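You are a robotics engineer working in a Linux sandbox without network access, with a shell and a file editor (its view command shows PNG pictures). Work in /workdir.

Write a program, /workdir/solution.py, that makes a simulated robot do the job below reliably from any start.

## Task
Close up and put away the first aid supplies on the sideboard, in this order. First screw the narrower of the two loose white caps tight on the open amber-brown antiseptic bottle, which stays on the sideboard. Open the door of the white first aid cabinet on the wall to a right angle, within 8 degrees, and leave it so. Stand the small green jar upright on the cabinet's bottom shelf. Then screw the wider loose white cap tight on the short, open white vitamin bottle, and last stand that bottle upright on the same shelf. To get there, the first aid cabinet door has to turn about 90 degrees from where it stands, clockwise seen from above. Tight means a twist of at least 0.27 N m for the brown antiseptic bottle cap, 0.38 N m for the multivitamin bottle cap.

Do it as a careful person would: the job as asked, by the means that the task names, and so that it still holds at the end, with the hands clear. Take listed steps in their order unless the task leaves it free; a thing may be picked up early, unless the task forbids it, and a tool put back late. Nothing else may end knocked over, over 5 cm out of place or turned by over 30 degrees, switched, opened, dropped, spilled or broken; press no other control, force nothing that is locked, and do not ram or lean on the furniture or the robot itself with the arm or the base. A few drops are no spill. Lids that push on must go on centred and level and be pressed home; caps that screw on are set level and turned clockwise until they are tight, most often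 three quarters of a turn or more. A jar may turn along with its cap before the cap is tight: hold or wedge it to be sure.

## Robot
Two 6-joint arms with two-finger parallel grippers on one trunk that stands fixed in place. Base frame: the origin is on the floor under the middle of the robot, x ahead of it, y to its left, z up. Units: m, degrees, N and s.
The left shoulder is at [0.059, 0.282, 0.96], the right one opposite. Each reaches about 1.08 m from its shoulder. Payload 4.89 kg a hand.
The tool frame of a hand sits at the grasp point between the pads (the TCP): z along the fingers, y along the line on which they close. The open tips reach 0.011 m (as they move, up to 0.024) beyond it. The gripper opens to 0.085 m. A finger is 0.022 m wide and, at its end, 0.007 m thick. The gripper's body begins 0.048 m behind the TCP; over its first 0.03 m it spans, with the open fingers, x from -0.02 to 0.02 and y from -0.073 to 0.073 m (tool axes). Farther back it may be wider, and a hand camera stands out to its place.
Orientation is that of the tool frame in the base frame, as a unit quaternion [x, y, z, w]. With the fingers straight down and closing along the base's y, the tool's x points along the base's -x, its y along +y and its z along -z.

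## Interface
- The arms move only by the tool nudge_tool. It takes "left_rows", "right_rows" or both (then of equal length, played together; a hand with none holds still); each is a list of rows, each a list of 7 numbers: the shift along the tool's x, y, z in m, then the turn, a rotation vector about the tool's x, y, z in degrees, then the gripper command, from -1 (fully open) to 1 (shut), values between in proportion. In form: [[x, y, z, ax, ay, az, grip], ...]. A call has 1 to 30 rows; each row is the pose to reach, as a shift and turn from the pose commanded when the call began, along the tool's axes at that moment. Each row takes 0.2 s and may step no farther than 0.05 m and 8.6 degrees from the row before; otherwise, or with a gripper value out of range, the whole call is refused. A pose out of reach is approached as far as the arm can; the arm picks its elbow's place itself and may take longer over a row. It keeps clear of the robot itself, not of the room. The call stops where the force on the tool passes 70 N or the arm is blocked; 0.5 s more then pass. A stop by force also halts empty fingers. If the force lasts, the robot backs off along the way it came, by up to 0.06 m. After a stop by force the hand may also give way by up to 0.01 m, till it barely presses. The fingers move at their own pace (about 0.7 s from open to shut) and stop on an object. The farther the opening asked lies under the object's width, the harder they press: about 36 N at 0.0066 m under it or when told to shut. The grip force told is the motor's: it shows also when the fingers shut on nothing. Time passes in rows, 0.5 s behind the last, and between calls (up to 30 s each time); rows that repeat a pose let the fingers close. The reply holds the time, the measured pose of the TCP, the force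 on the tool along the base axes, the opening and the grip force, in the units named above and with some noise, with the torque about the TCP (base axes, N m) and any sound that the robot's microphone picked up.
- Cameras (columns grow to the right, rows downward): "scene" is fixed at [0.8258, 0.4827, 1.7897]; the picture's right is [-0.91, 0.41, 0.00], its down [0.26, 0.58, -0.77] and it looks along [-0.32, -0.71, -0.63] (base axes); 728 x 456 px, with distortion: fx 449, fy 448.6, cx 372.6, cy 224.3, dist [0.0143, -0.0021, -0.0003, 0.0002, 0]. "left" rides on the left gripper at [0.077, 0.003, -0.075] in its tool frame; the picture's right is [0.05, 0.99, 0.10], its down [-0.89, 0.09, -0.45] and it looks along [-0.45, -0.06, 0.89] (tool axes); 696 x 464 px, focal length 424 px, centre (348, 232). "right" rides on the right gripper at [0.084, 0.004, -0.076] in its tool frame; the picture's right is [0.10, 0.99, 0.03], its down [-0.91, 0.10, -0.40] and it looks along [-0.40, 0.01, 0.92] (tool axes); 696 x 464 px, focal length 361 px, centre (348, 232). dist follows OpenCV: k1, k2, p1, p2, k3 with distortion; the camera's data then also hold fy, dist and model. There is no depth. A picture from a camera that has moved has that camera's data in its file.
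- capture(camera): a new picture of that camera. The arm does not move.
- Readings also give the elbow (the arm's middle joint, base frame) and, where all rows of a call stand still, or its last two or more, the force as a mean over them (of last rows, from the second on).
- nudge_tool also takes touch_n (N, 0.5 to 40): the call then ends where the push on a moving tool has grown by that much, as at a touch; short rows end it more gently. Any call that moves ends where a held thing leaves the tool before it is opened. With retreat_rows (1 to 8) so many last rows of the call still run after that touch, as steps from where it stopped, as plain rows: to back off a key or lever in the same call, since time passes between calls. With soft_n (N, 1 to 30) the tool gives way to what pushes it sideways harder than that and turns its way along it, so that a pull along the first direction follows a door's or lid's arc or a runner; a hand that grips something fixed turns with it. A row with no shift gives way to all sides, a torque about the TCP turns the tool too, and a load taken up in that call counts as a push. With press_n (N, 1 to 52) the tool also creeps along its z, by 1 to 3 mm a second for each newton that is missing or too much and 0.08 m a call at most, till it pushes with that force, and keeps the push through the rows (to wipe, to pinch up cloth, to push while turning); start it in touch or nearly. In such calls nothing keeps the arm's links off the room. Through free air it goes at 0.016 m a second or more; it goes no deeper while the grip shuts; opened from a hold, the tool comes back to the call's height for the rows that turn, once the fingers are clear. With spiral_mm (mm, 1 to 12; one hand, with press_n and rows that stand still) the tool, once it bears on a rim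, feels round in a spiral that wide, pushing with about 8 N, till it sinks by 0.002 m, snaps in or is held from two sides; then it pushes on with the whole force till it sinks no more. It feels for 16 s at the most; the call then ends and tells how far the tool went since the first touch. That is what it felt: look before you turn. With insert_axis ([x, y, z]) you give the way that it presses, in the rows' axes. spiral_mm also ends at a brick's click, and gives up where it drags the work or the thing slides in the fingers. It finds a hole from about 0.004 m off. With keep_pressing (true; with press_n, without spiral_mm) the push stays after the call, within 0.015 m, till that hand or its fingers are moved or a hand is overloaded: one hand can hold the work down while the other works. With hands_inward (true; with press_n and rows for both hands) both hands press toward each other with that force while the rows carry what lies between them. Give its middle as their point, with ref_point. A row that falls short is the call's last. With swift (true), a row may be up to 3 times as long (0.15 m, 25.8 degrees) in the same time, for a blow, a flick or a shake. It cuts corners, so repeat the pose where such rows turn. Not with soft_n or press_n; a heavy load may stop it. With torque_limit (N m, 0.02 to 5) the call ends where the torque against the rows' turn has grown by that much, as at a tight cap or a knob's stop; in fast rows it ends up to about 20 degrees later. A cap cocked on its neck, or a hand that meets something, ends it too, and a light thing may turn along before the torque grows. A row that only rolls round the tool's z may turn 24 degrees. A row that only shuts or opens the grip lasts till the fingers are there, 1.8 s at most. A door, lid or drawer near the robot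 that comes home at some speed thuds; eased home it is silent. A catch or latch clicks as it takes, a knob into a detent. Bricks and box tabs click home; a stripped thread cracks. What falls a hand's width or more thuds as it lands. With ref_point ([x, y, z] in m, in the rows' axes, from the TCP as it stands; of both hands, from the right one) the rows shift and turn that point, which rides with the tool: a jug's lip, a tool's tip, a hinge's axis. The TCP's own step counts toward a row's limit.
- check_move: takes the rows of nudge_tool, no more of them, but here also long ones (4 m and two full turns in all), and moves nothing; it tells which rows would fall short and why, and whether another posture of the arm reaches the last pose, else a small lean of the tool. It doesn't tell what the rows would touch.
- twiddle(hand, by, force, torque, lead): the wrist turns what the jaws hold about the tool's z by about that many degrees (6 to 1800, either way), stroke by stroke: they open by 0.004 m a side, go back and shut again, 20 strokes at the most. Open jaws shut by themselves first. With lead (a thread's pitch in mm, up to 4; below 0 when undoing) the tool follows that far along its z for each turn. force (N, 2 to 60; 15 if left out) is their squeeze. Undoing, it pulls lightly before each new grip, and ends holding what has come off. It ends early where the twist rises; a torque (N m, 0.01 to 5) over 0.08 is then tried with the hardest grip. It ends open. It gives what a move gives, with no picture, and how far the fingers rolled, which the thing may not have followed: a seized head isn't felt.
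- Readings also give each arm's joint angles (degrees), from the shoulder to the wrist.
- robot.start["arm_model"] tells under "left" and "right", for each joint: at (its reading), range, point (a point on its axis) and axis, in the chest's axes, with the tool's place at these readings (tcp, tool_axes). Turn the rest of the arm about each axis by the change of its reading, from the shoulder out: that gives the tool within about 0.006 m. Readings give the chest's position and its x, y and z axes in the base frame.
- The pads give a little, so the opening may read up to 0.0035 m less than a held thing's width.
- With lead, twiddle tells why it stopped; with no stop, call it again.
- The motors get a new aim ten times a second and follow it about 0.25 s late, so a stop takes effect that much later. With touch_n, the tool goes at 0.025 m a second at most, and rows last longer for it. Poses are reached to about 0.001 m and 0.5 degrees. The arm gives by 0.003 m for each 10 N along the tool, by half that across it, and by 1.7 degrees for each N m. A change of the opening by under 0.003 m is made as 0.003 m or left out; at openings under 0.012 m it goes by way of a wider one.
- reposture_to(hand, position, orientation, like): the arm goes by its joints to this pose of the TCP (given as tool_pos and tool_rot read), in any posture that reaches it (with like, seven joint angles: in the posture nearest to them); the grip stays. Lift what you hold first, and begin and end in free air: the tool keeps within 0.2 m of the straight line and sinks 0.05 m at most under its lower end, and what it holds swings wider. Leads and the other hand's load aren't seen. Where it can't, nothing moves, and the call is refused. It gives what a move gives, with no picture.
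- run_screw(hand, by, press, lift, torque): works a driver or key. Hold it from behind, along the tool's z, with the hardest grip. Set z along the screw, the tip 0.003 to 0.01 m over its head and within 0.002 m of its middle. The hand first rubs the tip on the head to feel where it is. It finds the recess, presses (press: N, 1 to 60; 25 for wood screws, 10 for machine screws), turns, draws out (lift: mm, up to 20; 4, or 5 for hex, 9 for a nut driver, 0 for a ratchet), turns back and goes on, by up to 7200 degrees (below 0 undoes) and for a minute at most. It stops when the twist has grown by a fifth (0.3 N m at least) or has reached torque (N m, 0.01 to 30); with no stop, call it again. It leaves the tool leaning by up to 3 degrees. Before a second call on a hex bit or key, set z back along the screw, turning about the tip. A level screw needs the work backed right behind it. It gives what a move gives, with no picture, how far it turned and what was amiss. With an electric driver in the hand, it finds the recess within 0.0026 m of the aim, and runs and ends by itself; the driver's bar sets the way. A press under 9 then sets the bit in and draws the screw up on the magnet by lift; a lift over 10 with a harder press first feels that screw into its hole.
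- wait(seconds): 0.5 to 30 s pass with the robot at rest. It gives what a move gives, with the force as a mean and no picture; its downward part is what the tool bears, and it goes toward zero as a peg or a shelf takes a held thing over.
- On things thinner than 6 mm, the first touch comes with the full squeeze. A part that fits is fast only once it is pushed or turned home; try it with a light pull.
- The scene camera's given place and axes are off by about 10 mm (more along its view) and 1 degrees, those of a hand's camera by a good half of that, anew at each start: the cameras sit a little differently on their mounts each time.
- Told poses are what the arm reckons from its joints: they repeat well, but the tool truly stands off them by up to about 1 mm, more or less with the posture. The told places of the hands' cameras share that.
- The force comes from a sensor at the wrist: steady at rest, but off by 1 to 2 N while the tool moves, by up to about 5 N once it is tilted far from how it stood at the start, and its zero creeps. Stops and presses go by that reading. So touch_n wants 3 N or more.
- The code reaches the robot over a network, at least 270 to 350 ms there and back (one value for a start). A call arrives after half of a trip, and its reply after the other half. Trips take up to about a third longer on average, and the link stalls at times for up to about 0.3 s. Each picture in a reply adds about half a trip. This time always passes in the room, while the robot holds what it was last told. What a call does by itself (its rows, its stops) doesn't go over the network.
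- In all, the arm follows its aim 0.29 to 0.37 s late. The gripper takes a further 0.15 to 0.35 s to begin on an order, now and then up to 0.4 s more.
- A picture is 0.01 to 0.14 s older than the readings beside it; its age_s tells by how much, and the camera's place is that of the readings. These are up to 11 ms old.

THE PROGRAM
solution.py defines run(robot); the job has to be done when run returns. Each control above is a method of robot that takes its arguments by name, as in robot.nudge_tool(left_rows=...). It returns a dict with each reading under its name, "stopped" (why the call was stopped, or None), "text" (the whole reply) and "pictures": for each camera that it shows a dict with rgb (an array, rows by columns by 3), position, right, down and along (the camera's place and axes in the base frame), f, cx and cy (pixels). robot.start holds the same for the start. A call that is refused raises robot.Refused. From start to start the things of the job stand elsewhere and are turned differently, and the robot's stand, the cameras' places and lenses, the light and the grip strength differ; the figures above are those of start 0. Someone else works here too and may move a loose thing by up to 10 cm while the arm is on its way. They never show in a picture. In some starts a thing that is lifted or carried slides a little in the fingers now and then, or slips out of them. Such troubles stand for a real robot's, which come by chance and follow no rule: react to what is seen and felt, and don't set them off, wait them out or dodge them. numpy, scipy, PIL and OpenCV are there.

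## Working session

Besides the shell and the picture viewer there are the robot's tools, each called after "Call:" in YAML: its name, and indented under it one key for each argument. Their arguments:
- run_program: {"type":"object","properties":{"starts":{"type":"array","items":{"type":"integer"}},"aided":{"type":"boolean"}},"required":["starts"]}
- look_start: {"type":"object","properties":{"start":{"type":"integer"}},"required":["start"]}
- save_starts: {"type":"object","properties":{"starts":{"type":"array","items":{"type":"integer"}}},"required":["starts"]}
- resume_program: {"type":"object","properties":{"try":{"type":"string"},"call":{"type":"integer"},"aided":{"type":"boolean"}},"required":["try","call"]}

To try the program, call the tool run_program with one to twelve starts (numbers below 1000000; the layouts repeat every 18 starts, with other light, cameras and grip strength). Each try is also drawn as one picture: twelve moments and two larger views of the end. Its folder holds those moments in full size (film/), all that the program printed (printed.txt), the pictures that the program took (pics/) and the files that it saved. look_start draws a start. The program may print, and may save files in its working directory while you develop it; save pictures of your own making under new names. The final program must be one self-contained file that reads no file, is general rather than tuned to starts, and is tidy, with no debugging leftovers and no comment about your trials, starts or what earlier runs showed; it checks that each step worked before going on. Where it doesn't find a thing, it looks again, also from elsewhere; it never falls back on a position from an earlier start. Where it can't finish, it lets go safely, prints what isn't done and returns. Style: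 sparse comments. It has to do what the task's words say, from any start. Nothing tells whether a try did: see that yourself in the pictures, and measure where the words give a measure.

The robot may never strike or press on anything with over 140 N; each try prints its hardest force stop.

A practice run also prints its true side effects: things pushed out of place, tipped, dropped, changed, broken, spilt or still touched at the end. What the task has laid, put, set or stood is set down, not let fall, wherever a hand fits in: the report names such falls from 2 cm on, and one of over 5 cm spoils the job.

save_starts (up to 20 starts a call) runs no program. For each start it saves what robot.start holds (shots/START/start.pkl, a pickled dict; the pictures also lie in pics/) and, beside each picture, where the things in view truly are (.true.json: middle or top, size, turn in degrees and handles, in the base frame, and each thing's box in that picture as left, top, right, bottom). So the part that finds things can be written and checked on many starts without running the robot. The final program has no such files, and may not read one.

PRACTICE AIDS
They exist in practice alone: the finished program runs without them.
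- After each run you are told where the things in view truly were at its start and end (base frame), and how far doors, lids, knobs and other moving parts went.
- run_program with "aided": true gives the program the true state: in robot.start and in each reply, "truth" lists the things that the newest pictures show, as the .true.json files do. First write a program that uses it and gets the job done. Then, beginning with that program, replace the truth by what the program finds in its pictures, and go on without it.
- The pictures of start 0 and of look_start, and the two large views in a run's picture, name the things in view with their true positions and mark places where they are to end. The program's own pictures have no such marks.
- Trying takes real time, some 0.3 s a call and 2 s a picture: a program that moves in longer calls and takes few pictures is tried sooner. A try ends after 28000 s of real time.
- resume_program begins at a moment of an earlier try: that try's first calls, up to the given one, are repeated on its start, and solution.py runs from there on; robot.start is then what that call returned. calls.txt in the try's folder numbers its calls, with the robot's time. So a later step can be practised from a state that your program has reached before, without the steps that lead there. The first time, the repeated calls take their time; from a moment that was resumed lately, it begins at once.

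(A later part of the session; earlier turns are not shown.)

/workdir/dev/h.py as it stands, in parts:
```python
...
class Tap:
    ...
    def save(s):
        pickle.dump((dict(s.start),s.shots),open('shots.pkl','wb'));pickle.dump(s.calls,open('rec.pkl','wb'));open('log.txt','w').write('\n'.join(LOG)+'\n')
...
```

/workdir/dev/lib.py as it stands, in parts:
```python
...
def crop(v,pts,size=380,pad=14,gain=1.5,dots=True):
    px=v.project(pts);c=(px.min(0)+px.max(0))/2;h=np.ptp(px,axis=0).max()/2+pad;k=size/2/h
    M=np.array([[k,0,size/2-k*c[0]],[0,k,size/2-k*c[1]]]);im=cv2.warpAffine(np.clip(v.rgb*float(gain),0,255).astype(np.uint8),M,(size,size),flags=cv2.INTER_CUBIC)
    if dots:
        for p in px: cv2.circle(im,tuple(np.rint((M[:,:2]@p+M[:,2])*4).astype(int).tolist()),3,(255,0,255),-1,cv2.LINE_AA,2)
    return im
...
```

Call:
run_program:
  starts: [450,451,452,453,454,455,456,457,458,459]

```text
start 450: the program ran to its end; ended at 793 s after 205 calls; force stops 0; side effects: none; picture: runs/049_start450/film.png
truly, at the start (base frame, m): brown antiseptic bottle middle [0.723, -0.474, 0.866], turned -115.0 degrees; first aid cabinet door middle [0.687, -0.572, 1.35], turned to 0.0 degrees (shut 0.0, open 105.0); green balm jar middle [0.66, -0.35, 0.825], turned 37.0 degrees; multivitamin bottle middle [0.433, -0.542, 0.848], turned -169.0 degrees
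truly, at the end (base frame, m): brown antiseptic bottle middle [0.725, -0.474, 0.866], turned -114.0 degrees; first aid cabinet door middle [0.652, -0.315, 1.35], turned to 92.5 degrees (shut 0.0, open 105.0); green balm jar middle [0.729, -0.593, 1.157], turned -13.0 degrees; bottom first aid cabinet shelf top [0.745, -0.617, 1.132], turned -128.0 degrees; multivitamin bottle middle [0.667, -0.678, 1.18], turned -169.0 degrees
truly, parts that move: first aid cabinet door turns from 0 (shut) to 105 (open) degrees: 0 at the start, 0 to 92.5 on the way, 92.5 at the end; kitchen scale tare button slides from 0 (shut) to 2 (open) mm: -0 at the start, -0 to -0 on the way, -0 at the end; surface cleaner bottle trigger turns from 0 (shut) to 20 (open) degrees: -0 at the start, -0 to -0 on the way, -0 at the end; right sideboard door turns from 0 (shut) to 108 (open) degrees: 0 at the start, 0 to 0 on the way, 0 at the end
Both bottles are capped, the cabinet stands open and the supplies are on its bottom shelf.

start 451: the program ran to its end; ended at 616 s after 174 calls; force stops 0; side effects: none; picture: runs/049_start451/film.png
truly, at the start (base frame, m): brown antiseptic bottle middle [0.873, -0.108, 0.872], turned 160.0 degrees; first aid cabinet door middle [0.874, -0.007, 1.355], turned to 0.0 degrees (shut 0.0, open 105.0); green balm jar middle [0.714, 0.15, 0.831], turned 96.0 degrees; multivitamin bottle middle [0.645, 0.087, 0.854], turned -95.0 degrees
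truly, at the end (base frame, m): brown antiseptic bottle middle [0.873, -0.109, 0.872], turned 161.0 degrees; first aid cabinet door middle [0.697, 0.184, 1.355], turned to 92.7 degrees (shut 0.0, open 105.0); green balm jar middle [0.918, 0.0, 1.163], turned 22.0 degrees; bottom first aid cabinet shelf top [0.947, -0.01, 1.138], turned -93.0 degrees; multivitamin bottle middle [0.92, -0.09, 1.186], turned -96.0 degrees
truly, parts that move: first aid cabinet door turns from 0 (shut) to 105 (open) degrees: 0 at the start, 0 to 92.7 on the way, 92.7 at the end; kitchen scale tare button slides from 0 (shut) to 2 (open) mm: -0 at the start, -0 to -0 on the way, -0 at the end; surface cleaner bottle trigger turns from 0 (shut) to 20 (open) degrees: -0 at the start, -0 to -0 on the way, -0 at the end; right sideboard door turns from 0 (shut) to 108 (open) degrees: 0 at the start, 0 to 0 on the way, 0 at the end; top sideboard drawer slides from 0 (shut) to 308 (open) mm: 0 at the start, 0 to 0 on the way, 0 at the end
Both bottles are capped, the cabinet stands open and the supplies are on its bottom shelf.

start 452: the program ran to its end; ended at 603 s after 170 calls; force stops 0; side effects: none; picture: runs/049_start452/film.png
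truly, at the start (base frame, m): brown antiseptic bottle middle [0.819, 0.035, 0.862], turned -31.0 degrees; first aid cabinet door middle [0.881, -0.126, 1.345], turned to 0.0 degrees (shut 0.0, open 105.0); green balm jar middle [0.727, 0.06, 0.821], turned 96.0 degrees; multivitamin bottle middle [0.642, -0.261, 0.844], turned -15.0 degrees
truly, at the end (base frame, m): brown antiseptic bottle middle [0.819, 0.036, 0.862], turned -31.0 degrees; first aid cabinet door middle [0.713, 0.072, 1.345], turned to 92.3 degrees (shut 0.0, open 105.0); green balm jar middle [0.919, -0.209, 1.153], turned 103.0 degrees; bottom first aid cabinet shelf top [0.954, -0.133, 1.128], turned -96.0 degrees; multivitamin bottle middle [0.931, -0.128, 1.176], turned 12.0 degrees
truly, parts that move: first aid cabinet door turns from 0 (shut) to 105 (open) degrees: 0 at the start, 0 to 92.3 on the way, 92.3 at the end; kitchen scale tare button slides from 0 (shut) to 2 (open) mm: -0 at the start, -0 to -0 on the way, -0 at the end; surface cleaner bottle trigger turns from 0 (shut) to 20 (open) degrees: -0 at the start, -0 to -0 on the way, -0 at the end; top sideboard drawer slides from 0 (shut) to 308 (open) mm: 0 at the start, 0 to 0 on the way, 0 at the end; right sideboard door turns from 0 (shut) to 108 (open) degrees: 0 at the start, 0 to 0 on the way, 0 at the end
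Both bottles are capped, the cabinet stands open and the supplies are on its bottom shelf.

start 453: the program ran to its end; ended at 593 s after 160 calls; force stops 0; side effects: none; picture: runs/049_start453/film.png
truly, at the start (base frame, m): brown antiseptic bottle middle [0.84, 0.097, 0.871], turned -32.0 degrees; first aid cabinet door middle [0.851, 0.089, 1.355], turned to 0.0 degrees (shut 0.0, open 105.0); green balm jar middle [0.666, 0.225, 0.83], turned 99.0 degrees; multivitamin bottle middle [0.624, 0.066, 0.853], turned 93.0 degrees
truly, at the end (base frame, m): brown antiseptic bottle middle [0.84, 0.098, 0.871], turned -30.0 degrees; first aid cabinet door middle [0.643, 0.243, 1.355], turned to 91.7 degrees (shut 0.0, open 105.0); green balm jar middle [0.891, 0.104, 1.162], turned 119.0 degrees; bottom first aid cabinet shelf top [0.924, 0.099, 1.137], turned -83.0 degrees; multivitamin bottle middle [0.906, 0.016, 1.185], turned 106.0 degrees
truly, parts that move: first aid cabinet door turns from 0 (shut) to 105 (open) degrees: 0 at the start, 0 to 91.7 on the way, 91.7 at the end; kitchen scale tare button slides from 0 (shut) to 2 (open) mm: -0 at the start, -0 to -0 on the way, -0 at the end; surface cleaner bottle trigger turns from 0 (shut) to 20 (open) degrees: -0 at the start, -0 to -0 on the way, -0 at the end; right sideboard door turns from 0 (shut) to 108 (open) degrees: 0 at the start, 0 to 0 on the way, 0 at the end
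Both bottles are capped, the cabinet stands open and the supplies are on its bottom shelf.

start 454: the program ran to its end; ended at 663 s after 181 calls; force stops 0; side effects: none; picture: runs/049_start454/film.png
truly, at the start (base frame, m): brown antiseptic bottle middle [0.846, -0.088, 0.861], turned 143.0 degrees; first aid cabinet door middle [0.877, -0.15, 1.344], turned to 0.0 degrees (shut 0.0, open 105.0); green balm jar middle [0.765, -0.026, 0.82], turned 65.0 degrees; multivitamin bottle middle [0.631, -0.276, 0.843], turned 15.0 degrees
truly, at the end (base frame, m): brown antiseptic bottle middle [0.847, -0.086, 0.861], turned 142.0 degrees; first aid cabinet door middle [0.706, 0.044, 1.344], turned to 91.9 degrees (shut 0.0, open 105.0); green balm jar middle [0.913, -0.234, 1.152], turned 75.0 degrees; bottom first aid cabinet shelf top [0.95, -0.156, 1.127], turned -95.0 degrees; multivitamin bottle middle [0.926, -0.152, 1.175], turned 25.0 degrees
truly, parts that move: first aid cabinet door turns from 0 (shut) to 105 (open) degrees: 0 at the start, 0 to 91.9 on the way, 91.9 at the end; kitchen scale tare button slides from 0 (shut) to 2 (open) mm: -0 at the start, -0 to -0 on the way, -0 at the end; surface cleaner bottle trigger turns from 0 (shut) to 20 (open) degrees: -0 at the start, -0 to -0 on the way, -0 at the end; right sideboard door turns from 0 (shut) to 108 (open) degrees: 0 at the start, 0 to 0 on the way, 0 at the end
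Both bottles are capped, the cabinet stands open and the supplies are on its bottom shelf.

start 455: the program ran to its end; ended at 651 s after 188 calls; force stops 0; side effects: none; picture: runs/049_start455/film.png
truly, at the start (base frame, m): brown antiseptic bottle middle [0.88, -0.17, 0.859], turned 68.0 degrees; first aid cabinet door middle [0.804, -0.007, 1.343], turned to 0.0 degrees (shut 0.0, open 105.0); green balm jar middle [0.681, 0.118, 0.818], turned 105.0 degrees; multivitamin bottle middle [0.567, -0.084, 0.841], turned 14.0 degrees
truly, at the end (base frame, m): brown antiseptic bottle middle [0.881, -0.17, 0.859], turned 66.0 degrees; first aid cabinet door middle [0.612, 0.168, 1.343], turned to 92.5 degrees (shut 0.0, open 105.0); green balm jar middle [0.85, -0.096, 1.15], turned 105.0 degrees; bottom first aid cabinet shelf top [0.877, -0.005, 1.126], turned -89.0 degrees; multivitamin bottle middle [0.85, -0.005, 1.173], turned 16.0 degrees
truly, parts that move: first aid cabinet door turns from 0 (shut) to 105 (open) degrees: 0 at the start, 0 to 92.5 on the way, 92.5 at the end; kitchen scale tare button slides from 0 (shut) to 2 (open) mm: -0 at the start, -0 to -0 on the way, -0 at the end; surface cleaner bottle trigger turns from 0 (shut) to 20 (open) degrees: -0 at the start, -0 to -0 on the way, -0 at the end; top sideboard drawer slides from 0 (shut) to 308 (open) mm: 0 at the start, 0 to 0 on the way, 0 at the end; right sideboard door turns from 0 (shut) to 108 (open) degrees: 0 at the start, 0 to 0 on the way, 0 at the end
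Both bottles are capped, the cabinet stands open and the supplies are on its bottom shelf.

start 456: the program ran to its end; ended at 929 s after 234 calls; force stops 0; side effects: none; picture: runs/049_start456/film.png
truly, at the start (base frame, m): brown antiseptic bottle middle [0.718, 0.515, 0.873], turned -124.0 degrees; first aid cabinet door middle [0.661, 0.541, 1.357], turned to 0.0 degrees (shut 0.0, open 105.0); green balm jar middle [0.482, 0.54, 0.832], turned 129.0 degrees; multivitamin bottle middle [0.5, 0.364, 0.855], turned 74.0 degrees
truly, at the end (base frame, m): brown antiseptic bottle middle [0.719, 0.514, 0.873], turned -127.0 degrees; first aid cabinet door middle [0.405, 0.556, 1.357], turned to 91.0 degrees (shut 0.0, open 105.0); green balm jar middle [0.744, 0.503, 1.164], turned 28.0 degrees; bottom first aid cabinet shelf top [0.717, 0.588, 1.139], turned -50.0 degrees; multivitamin bottle middle [0.691, 0.576, 1.187], turned 91.0 degrees
truly, parts that move: first aid cabinet door turns from 0 (shut) to 105 (open) degrees: 0 at the start, 0 to 91 on the way, 91 at the end; kitchen scale tare button slides from 0 (shut) to 2 (open) mm: -0 at the start, -0 to -0 on the way, -0 at the end; surface cleaner bottle trigger turns from 0 (shut) to 20 (open) degrees: -0 at the start, -0 to -0 on the way, -0 at the end; right sideboard door turns from 0 (shut) to 108 (open) degrees: 0 at the start, 0 to 0 on the way, 0 at the end
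Both bottles are capped, the cabinet stands open and the supplies are on its bottom shelf.

start 457: the program ran to its end; ended at 847 s after 214 calls; force stops 0; side effects: none; picture: runs/049_start457/film.png
truly, at the start (base frame, m): brown antiseptic bottle middle [0.59, -0.678, 0.867], turned 39.0 degrees; first aid cabinet door middle [0.536, -0.703, 1.35], turned to 0.0 degrees (shut 0.0, open 105.0); green balm jar middle [0.546, -0.511, 0.826], turned 40.0 degrees; multivitamin bottle middle [0.241, -0.655, 0.849], turned 117.0 degrees
truly, at the end (base frame, m): brown antiseptic bottle middle [0.591, -0.679, 0.867], turned 39.0 degrees; first aid cabinet door middle [0.545, -0.446, 1.35], turned to 91.3 degrees (shut 0.0, open 105.0); green balm jar middle [0.569, -0.734, 1.158], turned 22.0 degrees; multivitamin bottle middle [0.492, -0.807, 1.181], turned 147.0 degrees; lid middle [0.503, -0.829, 1.33], turned -142.0 degrees; cold relief box middle [0.523, -0.811, 1.462], turned -141.0 degrees; body butter jar middle [0.503, -0.829, 1.306], turned -142.0 degrees; multivitamin bottle cap middle [0.492, -0.807, 1.223], turned 148.0 degrees; vitamin D bottle cap middle [0.585, -0.757, 1.372], turned -140.0 degrees
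truly, parts that move: first aid cabinet door turns from 0 (shut) to 105 (open) degrees: 0 at the start, 0 to 91.3 on the way, 91.3 at the end; kitchen scale tare button slides from 0 (shut) to 2 (open) mm: -0 at the start, -0 to -0 on the way, -0 at the end; surface cleaner bottle trigger turns from 0 (shut) to 20 (open) degrees: -0 at the start, -0 to -0 on the way, -0 at the end; right sideboard door turns from 0 (shut) to 108 (open) degrees: 0 at the start, 0 to 0 on the way, 0 at the end; top sideboard drawer slides from 0 (shut) to 308 (open) mm: 0 at the start, 0 to 0 on the way, 0 at the end
Both bottles are capped, the cabinet stands open and the supplies are on its bottom shelf.

start 458: the program ran to its end; ended at 601 s after 163 calls; force stops 0; side effects: none; picture: runs/049_start458/film.png
truly, at the start (base frame, m): brown antiseptic bottle middle [0.893, 0.163, 0.871], turned -145.0 degrees; first aid cabinet door middle [0.894, 0.023, 1.355], turned to 0.0 degrees (shut 0.0, open 105.0); green balm jar middle [0.741, 0.135, 0.83], turned 85.0 degrees; multivitamin bottle middle [0.649, -0.147, 0.853], turned 165.0 degrees
truly, at the end (base frame, m): brown antiseptic bottle middle [0.893, 0.163, 0.871], turned -148.0 degrees; first aid cabinet door middle [0.701, 0.196, 1.355], turned to 91.9 degrees (shut 0.0, open 105.0); green balm jar middle [0.944, -0.063, 1.162], turned 95.0 degrees; bottom first aid cabinet shelf top [0.967, 0.026, 1.137], turned -88.0 degrees; multivitamin bottle middle [0.943, 0.027, 1.185], turned -172.0 degrees
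truly, parts that move: first aid cabinet door turns from 0 (shut) to 105 (open) degrees: 0 at the start, 0 to 91.9 on the way, 91.9 at the end; kitchen scale tare button slides from 0 (shut) to 2 (open) mm: -0 at the start, -0 to -0 on the way, -0 at the end; surface cleaner bottle trigger turns from 0 (shut) to 20 (open) degrees: -0 at the start, -0 to -0 on the way, -0 at the end; right sideboard door turns from 0 (shut) to 108 (open) degrees: 0 at the start, 0 to 0 on the way, 0 at the end
Both bottles are capped, the cabinet stands open and the supplies are on its bottom shelf.

start 459: the program ran to its end; ended at 666 s after 182 calls; force stops 0; side effects: none; picture: runs/049_start459/film.png
truly, at the start (base frame, m): brown antiseptic bottle middle [0.759, -0.104, 0.864], turned 61.0 degrees; first aid cabinet door middle [0.804, -0.131, 1.348], turned to 0.0 degrees (shut 0.0, open 105.0); green balm jar middle [0.642, 0.058, 0.823], turned 66.0 degrees; multivitamin bottle middle [0.733, -0.275, 0.846], turned 176.0 degrees
truly, at the end (base frame, m): brown antiseptic bottle middle [0.758, -0.106, 0.864], turned 60.0 degrees; first aid cabinet door middle [0.633, 0.064, 1.348], turned to 92.0 degrees (shut 0.0, open 105.0); green balm jar middle [0.851, -0.126, 1.155], turned 67.0 degrees; bottom first aid cabinet shelf top [0.877, -0.137, 1.13], turned -95.0 degrees; multivitamin bottle middle [0.846, -0.215, 1.178], turned -166.0 degrees
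truly, parts that move: first aid cabinet door turns from 0 (shut) to 105 (open) degrees: 0 at the start, 0 to 92 on the way, 92 at the end; kitchen scale tare button slides from 0 (shut) to 2 (open) mm: -0 at the start, -0 to -0 on the way, -0 at the end; surface cleaner bottle trigger turns from 0 (shut) to 20 (open) degrees: -0 at the start, -0 to -0 on the way, -0 at the end; right sideboard door turns from 0 (shut) to 108 (open) degrees: 0 at the start, 0 to 0 on the way, 0 at the end
Both bottles are capped, the cabinet stands open and the supplies are on its bottom shelf.
```

```bash
cd /workdir && md5sum solution.py && ls runs/049_start456 runs/049_start456/film | tr '\n' ' '; echo; for d in runs/049_*; do echo "$d captures $(grep -c capture $d/calls.txt) waits $(grep -c wait $d/calls.txt)"; done
```

```text
dbbbe9c606d0a6f645a1d74d31f58aaf  solution.py
runs/049_start456: calls.txt film film.png pics printed.txt solution.py  runs/049_start456/film: 00_0s.png 01_32s.png 02_59s.png 03_128s.png 04_165s.png 05_217s.png 06_270s.png 07_335s.png 08_433s.png 09_607s.png 10_757s.png 11_929s.png 
runs/049_start450 captures 29 waits 0
runs/049_start451 captures 27 waits 0
runs/049_start452 captures 25 waits 0
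runs/049_start453 captures 25 waits 0
runs/049_start454 captures 26 waits 0
runs/049_start455 captures 25 waits 0
runs/049_start456 captures 32 waits 0
runs/049_start457 captures 32 waits 0
runs/049_start458 captures 25 waits 0
runs/049_start459 captures 25 waits 0
```

View /workdir/runs/049_start456/film.png

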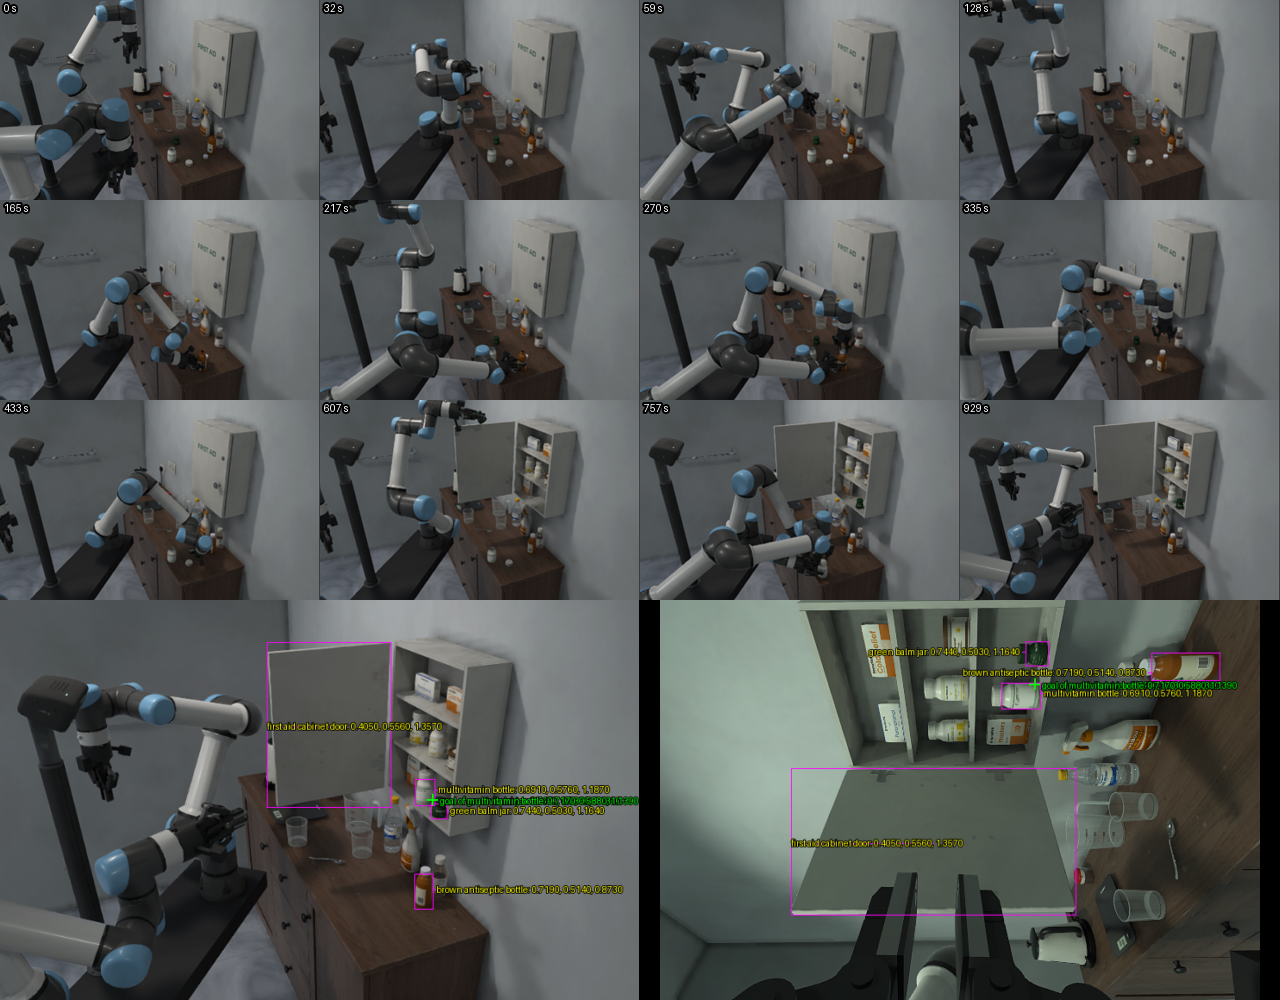

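```bash
cd /workdir && md5sum solution.py dev/final_v1.py && wc -l solution.py && df -h /workdir | tail -1 && free -m | head -2
```

```text
dbbbe9c606d0a6f645a1d74d31f58aaf  solution.py
dbbbe9c606d0a6f645a1d74d31f58aaf  dev/final_v1.py
2102 solution.py
/dev/vda        252G  7.8G   74G  10% /
               total        used        free      shared  buff/cache   available
Mem:            3984         312        3732          13         125        3671
```

Call:
run_program:
  starts: [460,461,462,463,464,465,466,467]

```text
start 460: the program ran to its end; ended at 939 s after 244 calls; force stops 0; side effects: none; picture: runs/050_start460/film.png
truly, at the start (base frame, m): brown antiseptic bottle middle [0.574, 0.656, 0.874], turned -99.0 degrees; first aid cabinet door middle [0.63, 0.618, 1.357], turned to 0.0 degrees (shut 0.0, open 105.0); green balm jar middle [0.402, 0.61, 0.833], turned 143.0 degrees; multivitamin bottle middle [0.503, 0.48, 0.856], turned 45.0 degrees
truly, at the end (base frame, m): brown antiseptic bottle middle [0.573, 0.656, 0.874], turned -99.0 degrees; first aid cabinet door middle [0.373, 0.609, 1.357], turned to 91.1 degrees (shut 0.0, open 105.0); green balm jar middle [0.728, 0.582, 1.165], turned 32.0 degrees; bottom first aid cabinet shelf top [0.681, 0.67, 1.14], turned -45.0 degrees; multivitamin bottle middle [0.663, 0.656, 1.188], turned 58.0 degrees
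truly, parts that move: first aid cabinet door turns from 0 (shut) to 105 (open) degrees: 0 at the start, 0 to 91.1 on the way, 91.1 at the end; kitchen scale tare button slides from 0 (shut) to 2 (open) mm: -0 at the start, -0 to -0 on the way, -0 at the end; surface cleaner bottle trigger turns from 0 (shut) to 20 (open) degrees: -0 at the start, -0 to -0 on the way, -0 at the end; right sideboard door turns from 0 (shut) to 108 (open) degrees: 0 at the start, 0 to 0 on the way, 0 at the end
Both bottles are capped, the cabinet stands open and the supplies are on its bottom shelf.

start 461: the program ran to its end; ended at 656 s after 182 calls; force stops 0; side effects: none; picture: runs/050_start461/film.png
truly, at the start (base frame, m): brown antiseptic bottle middle [0.805, 0.063, 0.859], turned -22.0 degrees; first aid cabinet door middle [0.815, -0.075, 1.343], turned to 0.0 degrees (shut 0.0, open 105.0); green balm jar middle [0.68, 0.047, 0.818], turned 82.0 degrees; multivitamin bottle middle [0.71, -0.073, 0.841], turned -47.0 degrees
truly, at the end (base frame, m): brown antiseptic bottle middle [0.803, 0.062, 0.859], turned -28.0 degrees; first aid cabinet door middle [0.639, 0.114, 1.343], turned to 91.8 degrees (shut 0.0, open 105.0); green balm jar middle [0.861, -0.083, 1.15], turned 88.0 degrees; bottom first aid cabinet shelf top [0.888, -0.079, 1.125], turned -94.0 degrees; multivitamin bottle middle [0.859, -0.166, 1.173], turned -38.0 degrees
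truly, parts that move: first aid cabinet door turns from 0 (shut) to 105 (open) degrees: 0 at the start, 0 to 91.8 on the way, 91.8 at the end; kitchen scale tare button slides from 0 (shut) to 2 (open) mm: -0 at the start, -0 to -0 on the way, -0 at the end; surface cleaner bottle trigger turns from 0 (shut) to 20 (open) degrees: -0 at the start, -0 to -0 on the way, -0 at the end; right sideboard door turns from 0 (shut) to 108 (open) degrees: 0 at the start, 0 to 0 on the way, 0 at the end
Both bottles are capped, the cabinet stands open and the supplies are on its bottom shelf.

start 462: the program ran to its end; ended at 615 s after 168 calls; force stops 0; side effects: none; picture: runs/050_start462/film.png
truly, at the start (base frame, m): brown antiseptic bottle middle [0.825, 0.081, 0.865], turned 75.0 degrees; first aid cabinet door middle [0.833, -0.114, 1.349], turned to 0.0 degrees (shut 0.0, open 105.0); green balm jar middle [0.699, 0.028, 0.824], turned 79.0 degrees; multivitamin bottle middle [0.618, 0.061, 0.847], turned 21.0 degrees
truly, at the end (base frame, m): brown antiseptic bottle middle [0.827, 0.081, 0.865], turned 76.0 degrees; first aid cabinet door middle [0.667, 0.085, 1.349], turned to 92.0 degrees (shut 0.0, open 105.0); green balm jar middle [0.882, -0.118, 1.156], turned 12.0 degrees; bottom first aid cabinet shelf top [0.905, -0.122, 1.131], turned -97.0 degrees; multivitamin bottle middle [0.874, -0.207, 1.179], turned 29.0 degrees
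truly, parts that move: first aid cabinet door turns from 0 (shut) to 105 (open) degrees: 0 at the start, 0 to 92 on the way, 92 at the end; kitchen scale tare button slides from 0 (shut) to 2 (open) mm: -0 at the start, -0 to -0 on the way, -0 at the end; surface cleaner bottle trigger turns from 0 (shut) to 20 (open) degrees: -0 at the start, -0 to -0 on the way, -0 at the end; top sideboard drawer slides from 0 (shut) to 308 (open) mm: 0 at the start, 0 to 0 on the way, 0 at the end; right sideboard door turns from 0 (shut) to 108 (open) degrees: 0 at the start, 0 to 0 on the way, 0 at the end
Both bottles are capped, the cabinet stands open and the supplies are on its bottom shelf.

start 463: the program ran to its end; ended at 620 s after 172 calls; force stops 0; side effects: none; picture: runs/050_start463/film.png
truly, at the start (base frame, m): brown antiseptic bottle middle [0.818, 0.018, 0.871], turned -98.0 degrees; first aid cabinet door middle [0.851, -0.1, 1.354], turned to 0.0 degrees (shut 0.0, open 105.0); green balm jar middle [0.723, 0.023, 0.83], turned 100.0 degrees; multivitamin bottle middle [0.636, -0.104, 0.853], turned -142.0 degrees
truly, at the end (base frame, m): brown antiseptic bottle middle [0.817, 0.016, 0.871], turned -98.0 degrees; first aid cabinet door middle [0.674, 0.089, 1.354], turned to 92.1 degrees (shut 0.0, open 105.0); green balm jar middle [0.889, -0.185, 1.162], turned 100.0 degrees; bottom first aid cabinet shelf top [0.924, -0.104, 1.137], turned -93.0 degrees; multivitamin bottle middle [0.898, -0.103, 1.185], turned -133.0 degrees
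truly, parts that move: first aid cabinet door turns from 0 (shut) to 105 (open) degrees: 0 at the start, 0 to 92.1 on the way, 92.1 at the end; kitchen scale tare button slides from 0 (shut) to 2 (open) mm: -0 at the start, -0 to -0 on the way, -0 at the end; surface cleaner bottle trigger turns from 0 (shut) to 20 (open) degrees: -0 at the start, -0 to -0 on the way, -0 at the end; right sideboard door turns from 0 (shut) to 108 (open) degrees: 0 at the start, 0 to 0 on the way, 0 at the end; top sideboard drawer slides from 0 (shut) to 308 (open) mm: 0 at the start, 0 to 0 on the way, 0 at the end
Both bottles are capped, the cabinet stands open and the supplies are on its bottom shelf.

start 464: the program ran to its end; ended at 638 s after 171 calls; force stops 0; side effects: none; picture: runs/050_start464/film.png
truly, at the start (base frame, m): brown antiseptic bottle middle [0.829, 0.068, 0.862], turned -175.0 degrees; first aid cabinet door middle [0.817, -0.148, 1.345], turned to 0.0 degrees (shut 0.0, open 105.0); green balm jar middle [0.685, 0.0, 0.821], turned 76.0 degrees; multivitamin bottle middle [0.64, -0.148, 0.844], turned -38.0 degrees
truly, at the end (base frame, m): brown antiseptic bottle middle [0.829, 0.068, 0.862], turned -171.0 degrees; first aid cabinet door middle [0.651, 0.051, 1.345], turned to 91.9 degrees (shut 0.0, open 105.0); green balm jar middle [0.865, -0.159, 1.153], turned 75.0 degrees; bottom first aid cabinet shelf top [0.89, -0.156, 1.128], turned -97.0 degrees; multivitamin bottle middle [0.859, -0.241, 1.176], turned -25.0 degrees
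truly, parts that move: first aid cabinet door turns from 0 (shut) to 105 (open) degrees: 0 at the start, 0 to 91.9 on the way, 91.9 at the end; kitchen scale tare button slides from 0 (shut) to 2 (open) mm: -0 at the start, -0 to -0 on the way, -0 at the end; surface cleaner bottle trigger turns from 0 (shut) to 20 (open) degrees: -0 at the start, -0 to -0 on the way, -0 at the end; top sideboard drawer slides from 0 (shut) to 308 (open) mm: 0 at the start, 0 to 0 on the way, 0 at the end; right sideboard door turns from 0 (shut) to 108 (open) degrees: 0 at the start, 0 to 0 on the way, 0 at the end
Both bottles are capped, the cabinet stands open and the supplies are on its bottom shelf.

start 465: the program ran to its end; ended at 591 s after 163 calls; force stops 0; side effects: none; picture: runs/050_start465/film.png
truly, at the start (base frame, m): brown antiseptic bottle middle [0.823, 0.173, 0.872], turned -75.0 degrees; first aid cabinet door middle [0.89, -0.069, 1.356], turned to 0.0 degrees (shut 0.0, open 105.0); green balm jar middle [0.738, 0.088, 0.831], turned 72.0 degrees; multivitamin bottle middle [0.684, -0.217, 0.854], turned -14.0 degrees
truly, at the end (base frame, m): brown antiseptic bottle middle [0.824, 0.174, 0.872], turned -72.0 degrees; first aid cabinet door middle [0.716, 0.121, 1.356], turned to 91.8 degrees (shut 0.0, open 105.0); green balm jar middle [0.936, -0.063, 1.163], turned 82.0 degrees; bottom first aid cabinet shelf top [0.963, -0.073, 1.138], turned -94.0 degrees; multivitamin bottle middle [0.935, -0.152, 1.186], turned 13.0 degrees
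truly, parts that move: first aid cabinet door turns from 0 (shut) to 105 (open) degrees: 0 at the start, 0 to 91.8 on the way, 91.8 at the end; kitchen scale tare button slides from 0 (shut) to 2 (open) mm: -0 at the start, -0 to -0 on the way, -0 at the end; surface cleaner bottle trigger turns from 0 (shut) to 20 (open) degrees: -0 at the start, -0 to -0 on the way, -0 at the end; right sideboard door turns from 0 (shut) to 108 (open) degrees: 0 at the start, 0 to 0 on the way, 0 at the end
Both bottles are capped, the cabinet stands open and the supplies are on its bottom shelf.

start 466: the program ran to its end; ended at 671 s after 175 calls; force stops 0; side effects: none; picture: runs/050_start466/film.png
truly, at the start (base frame, m): brown antiseptic bottle middle [0.82, 0.174, 0.861], turned 102.0 degrees; first aid cabinet door middle [0.827, -0.061, 1.345], turned to 0.0 degrees (shut 0.0, open 105.0); green balm jar middle [0.671, 0.061, 0.82], turned 90.0 degrees; multivitamin bottle middle [0.713, -0.265, 0.843], turned 134.0 degrees
truly, at the end (base frame, m): brown antiseptic bottle middle [0.819, 0.174, 0.861], turned 101.0 degrees; first aid cabinet door middle [0.632, 0.109, 1.345], turned to 91.8 degrees (shut 0.0, open 105.0); green balm jar middle [0.873, -0.065, 1.152], turned 107.0 degrees; bottom first aid cabinet shelf top [0.9, -0.058, 1.127], turned -88.0 degrees; multivitamin bottle middle [0.879, -0.149, 1.175], turned 173.0 degrees
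truly, parts that move: first aid cabinet door turns from 0 (shut) to 105 (open) degrees: 0 at the start, 0 to 91.8 on the way, 91.8 at the end; kitchen scale tare button slides from 0 (shut) to 2 (open) mm: -0 at the start, -0 to -0 on the way, -0 at the end; surface cleaner bottle trigger turns from 0 (shut) to 20 (open) degrees: -0 at the start, -0 to -0 on the way, -0 at the end; right sideboard door turns from 0 (shut) to 108 (open) degrees: 0 at the start, 0 to 0 on the way, 0 at the end
Both bottles are capped, the cabinet stands open and the supplies are on its bottom shelf.

start 467: the program ran to its end; ended at 675 s after 190 calls; force stops 0; side effects: none; picture: runs/050_start467/film.png
truly, at the start (base frame, m): brown antiseptic bottle middle [0.914, -0.272, 0.87], turned -56.0 degrees; first aid cabinet door middle [0.85, -0.126, 1.354], turned to 0.0 degrees (shut 0.0, open 105.0); green balm jar middle [0.705, 0.036, 0.829], turned 89.0 degrees; multivitamin bottle middle [0.678, -0.044, 0.852], turned 74.0 degrees
truly, at the end (base frame, m): brown antiseptic bottle middle [0.914, -0.272, 0.87], turned -58.0 degrees; first aid cabinet door middle [0.68, 0.071, 1.354], turned to 92.5 degrees (shut 0.0, open 105.0); green balm jar middle [0.889, -0.212, 1.161], turned 24.0 degrees; bottom first aid cabinet shelf top [0.923, -0.132, 1.136], turned -95.0 degrees; multivitamin bottle middle [0.9, -0.131, 1.184], turned 66.0 degrees
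truly, parts that move: first aid cabinet door turns from 0 (shut) to 105 (open) degrees: 0 at the start, 0 to 92.5 on the way, 92.5 at the end; kitchen scale tare button slides from 0 (shut) to 2 (open) mm: -0 at the start, -0 to -0 on the way, -0 at the end; surface cleaner bottle trigger turns from 0 (shut) to 20 (open) degrees: -0 at the start, -0 to -0 on the way, -0 at the end; right sideboard door turns from 0 (shut) to 108 (open) degrees: 0 at the start, 0 to 0 on the way, 0 at the end
Both bottles are capped, the cabinet stands open and the supplies are on its bottom shelf.
```

```bash
cd /workdir && ls runs/050_start460 runs/050_start460/film && ls runs/050_start460/pics | grep png | wc -l && cut -c1-170 runs/050_start460/calls.txt | head -260
```

```text
runs/050_start460:
calls.txt
film
film.png
pics
printed.txt
solution.py

runs/050_start460/film:
00_0s.png
01_32s.png
02_71s.png
03_128s.png
04_162s.png
05_207s.png
06_277s.png
07_349s.png
08_470s.png
09_583s.png
10_785s.png
11_939s.png
35
1 6.0 s nudge_tool
2 11.1 s nudge_tool
3 11.4 s capture
4 15.6 s nudge_tool
5 15.8 s capture
6 21.3 s nudge_tool
7 21.5 s capture
8 25.1 s nudge_tool
9 25.4 s capture
10 32.2 s nudge_tool
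11 32.5 s capture
12 39.7 s nudge_tool
13 46.1 s nudge_tool
14 51.1 s nudge_tool
15 55.6 s nudge_tool
16 55.9 s capture
17 59.3 s nudge_tool
18 59.6 s capture
19 65.2 s nudge_tool
20 70.6 s nudge_tool
21 70.9 s capture
22 76.2 s nudge_tool
23 76.5 s capture
24 82.3 s nudge_tool
25 82.6 s capture
26 117.0 s nudge_tool
27 121.2 s nudge_tool
28 127.7 s nudge_tool
29 133.2 s nudge_tool
30 134.9 s reposture_to
31 139.7 s nudge_tool
32 144.2 s nudge_tool
33 144.6 s capture
34 148.3 s nudge_tool
35 149.8 s nudge_tool
36 152.0 s nudge_tool
37 158.9 s nudge_tool
38 161.8 s nudge_tool
39 163.4 s nudge_tool
40 166.1 s nudge_tool
41 166.4 s capture
42 173.1 s nudge_tool
43 178.2 s nudge_tool
44 183.3 s nudge_tool
45 185.1 s reposture_to
46 189.2 s nudge_tool
47 196.1 s nudge_tool
48 197.8 s reposture_to
49 201.8 s nudge_tool
50 202.1 s capture
51 205.7 s nudge_tool
52 207.5 s nudge_tool
53 216.7 s nudge_tool
54 223.2 s nudge_tool
55 223.5 s capture
56 227.1 s nudge_tool
57 228.9 s nudge_tool
58 231.8 s nudge_tool
59 235.2 s nudge_tool
60 235.5 s capture
61 238.0 s nudge_tool
62 241.9 s nudge_tool
63 243.8 s nudge_tool
64 246.4 s nudge_tool
65 248.8 s nudge_tool
66 249.0 s capture
67 252.6 s nudge_tool
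68 254.8 s nudge_tool
69 256.3 s nudge_tool
70 262.5 s nudge_tool
71 264.1 s nudge_tool
72 269.6 s nudge_tool
73 271.2 s nudge_tool
74 277.4 s nudge_tool
75 279.2 s nudge_tool
76 284.8 s nudge_tool
77 286.5 s nudge_tool
78 292.7 s nudge_tool
79 294.3 s nudge_tool
80 299.9 s nudge_tool
81 301.6 s nudge_tool
82 305.3 s nudge_tool
83 306.4 s nudge_tool
84 307.6 s nudge_tool
85 308.7 s nudge_tool
86 310.3 s nudge_tool
87 313.0 s nudge_tool
88 314.5 s nudge_tool
89 317.1 s nudge_tool
90 322.9 s nudge_tool
91 324.6 s reposture_to
92 331.0 s nudge_tool
93 336.1 s nudge_tool
94 340.7 s nudge_tool
95 341.0 s capture
96 344.8 s nudge_tool
97 346.7 s nudge_tool
98 349.0 s nudge_tool
99 355.9 s nudge_tool
100 358.7 s nudge_tool
101 360.3 s nudge_tool
102 362.9 s nudge_tool
103 363.2 s capture
104 398.5 s nudge_tool
105 403.6 s nudge_tool
106 403.9 s capture
107 407.5 s nudge_tool
108 409.3 s nudge_tool
109 411.5 s nudge_tool
110 418.2 s nudge_tool
111 421.0 s nudge_tool
112 422.6 s nudge_tool
113 425.1 s nudge_tool
114 425.4 s capture
115 434.4 s nudge_tool
116 439.3 s nudge_tool
117 442.7 s nudge_tool
118 445.4 s nudge_tool
119 450.7 s nudge_tool
120 455.9 s nudge_tool
121 458.2 s nudge_tool
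122 461.7 s nudge_tool
123 470.0 s nudge_tool
124 474.5 s nudge_tool
125 478.7 s nudge_tool
126 479.0 s capture
127 486.4 s nudge_tool
128 489.2 s nudge_tool
129 495.8 s nudge_tool
130 497.9 s nudge_tool
131 505.0 s nudge_tool
132 505.3 s capture
133 510.0 s nudge_tool
134 510.2 s capture
135 524.2 s nudge_tool
136 529.6 s nudge_tool
137 538.0 s nudge_tool
138 544.8 s nudge_tool
139 545.1 s capture
140 548.8 s nudge_tool
141 550.5 s nudge_tool
142 552.7 s nudge_tool
143 558.6 s nudge_tool
144 564.6 s nudge_tool
145 570.6 s nudge_tool
146 572.5 s reposture_to
147 577.6 s nudge_tool
148 582.6 s nudge_tool
149 589.6 s nudge_tool
150 596.6 s nudge_tool
151 601.2 s nudge_tool
152 602.8 s nudge_tool
153 605.4 s nudge_tool
154 605.6 s capture
155 629.5 s nudge_tool
156 633.9 s nudge_tool
157 635.6 s reposture_to
158 641.1 s nudge_tool
159 646.7 s nudge_tool
160 653.7 s nudge_tool
161 655.4 s reposture_to
162 659.2 s nudge_tool
163 659.4 s capture
164 663.1 s nudge_tool
165 665.5 s nudge_tool
166 667.7 s nudge_tool
167 674.7 s nudge_tool
168 677.5 s nudge_tool
169 679.1 s nudge_tool
170 680.9 s nudge_tool
171 689.5 s nudge_tool
172 694.6 s nudge_tool
173 696.3 s reposture_to
174 701.9 s nudge_tool
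175 707.2 s nudge_tool
176 712.6 s nudge_tool
177 712.9 s capture
178 716.4 s nudge_tool
179 718.2 s nudge_tool
180 720.4 s nudge_tool
181 726.0 s nudge_tool
182 726.3 s capture
183 728.8 s nudge_tool
184 731.2 s nudge_tool
185 736.9 s nudge_tool
186 738.4 s nudge_tool
187 741.0 s nudge_tool
188 746.8 s nudge_tool
189 748.6 s reposture_to
190 752.9 s nudge_tool
191 757.1 s nudge_tool
192 757.4 s capture
193 761.0 s nudge_tool
194 763.2 s nudge_tool
195 765.0 s nudge_tool
196 770.7 s nudge_tool
197 772.3 s nudge_tool
198 777.5 s nudge_tool
199 779.3 s nudge_tool
200 785.1 s nudge_tool
201 786.8 s nudge_tool
202 792.0 s nudge_tool
203 793.5 s nudge_tool
204 796.0 s nudge_tool
205 797.2 s nudge_tool
206 798.4 s nudge_tool
207 799.5 s nudge_tool
208 801.3 s nudge_tool
209 803.9 s nudge_tool
210 805.6 s nudge_tool
211 808.2 s nudge_tool
212 821.9 s nudge_tool
213 823.7 s reposture_to
214 829.5 s nudge_tool
215 835.0 s nudge_tool
216 840.0 s nudge_tool
217 840.3 s capture
218 844.0 s nudge_tool
219 845.8 s nudge_tool
220 848.8 s nudge_tool
221 853.9 s nudge_tool
222 859.1 s nudge_tool
223 864.3 s nudge_tool
224 865.7 s reposture_to
225 867.5 s nudge_tool
226 869.0 s reposture_to
227 873.8 s nudge_tool
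228 875.5 s reposture_to
229 880.3 s nudge_tool
230 884.9 s nudge_tool
231 890.0 s nudge_tool
232 895.0 s nudge_tool
233 900.0 s nudge_tool
234 904.6 s nudge_tool
235 906.2 s nudge_tool
236 908.8 s nudge_tool
237 909.1 s capture
238 916.2 s nudge_tool
239 918.0 s reposture_to
240 923.8 s nudge_tool
241 929.5 s nudge_tool
242 934.0 s nudge_tool
243 938.0 s nudge_tool
244 938.3 s capture
```

View /workdir/runs/050_start460/film.png

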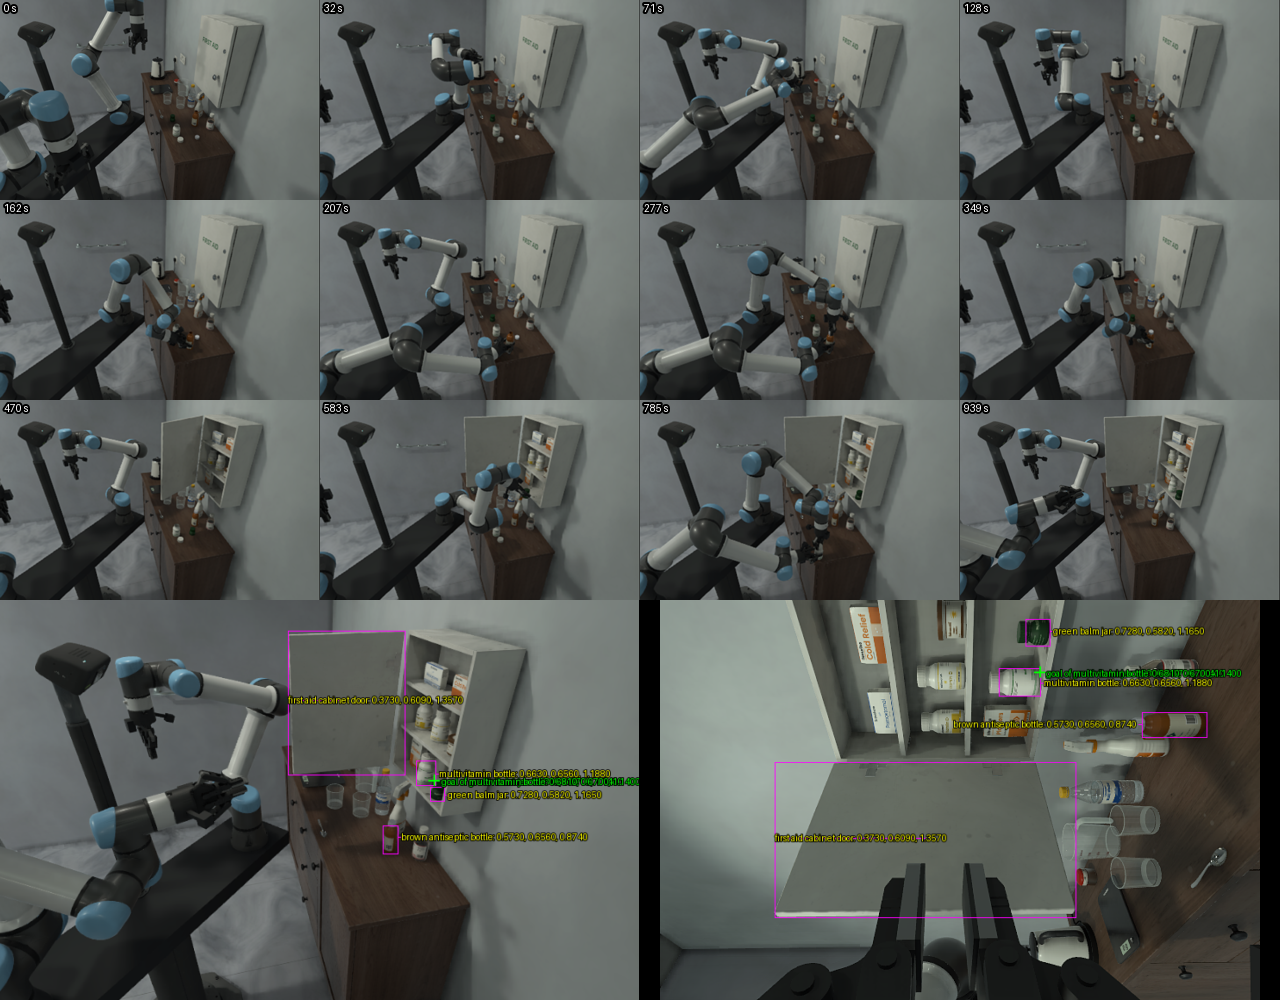

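```bash
cd /workdir && python3 -c "
from PIL import Image
import glob
ims=[]
for s in range(460,468):
    f=sorted(glob.glob(f'runs/050_start{s}/pics/*.png'))[-1]
    print(s,f)
    ims.append(Image.open(f).convert('RGB').resize((696,464)))
W=Image.new('RGB',(696*2,464*4))
for i,m in enumerate(ims): W.paste(m,((i%2)*696,(i//2)*464))
W.save('dev/sheet050.png')
ims=[]
for s in range(460,468):
    ims.append(Image.open(f'runs/050_start{s}/film.png').convert('RGB').crop((0,600,640,1000)))
W=Image.new('RGB',(640*2,400*4))
for i,m in enumerate(ims): W.paste(m,((i%2)*640,(i//2)*400))
W.save('dev/sheet050b.png')
"; for s in 460 461 462 463 464 465 466 467; do echo $s $(awk '{print $4}' runs/050_start$s/calls.txt | sort | uniq -c | tr '\n' ' '); done
```

```text
460 runs/050_start460/pics/290_right.png
461 runs/050_start461/pics/222_right.png
462 runs/050_start462/pics/206_right.png
463 runs/050_start463/pics/209_right.png
464 runs/050_start464/pics/209_right.png
465 runs/050_start465/pics/200_right.png
466 runs/050_start466/pics/212_right.png
467 runs/050_start467/pics/230_right.png
460 32 capture 198 nudge_tool 14 reposture_to
461 25 capture 153 nudge_tool 4 reposture_to
462 25 capture 139 nudge_tool 4 reposture_to
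463 25 capture 143 nudge_tool 4 reposture_to
464 25 capture 142 nudge_tool 4 reposture_to
465 25 capture 136 nudge_tool 2 reposture_to
466 25 capture 144 nudge_tool 6 reposture_to
467 27 capture 156 nudge_tool 7 reposture_to
```

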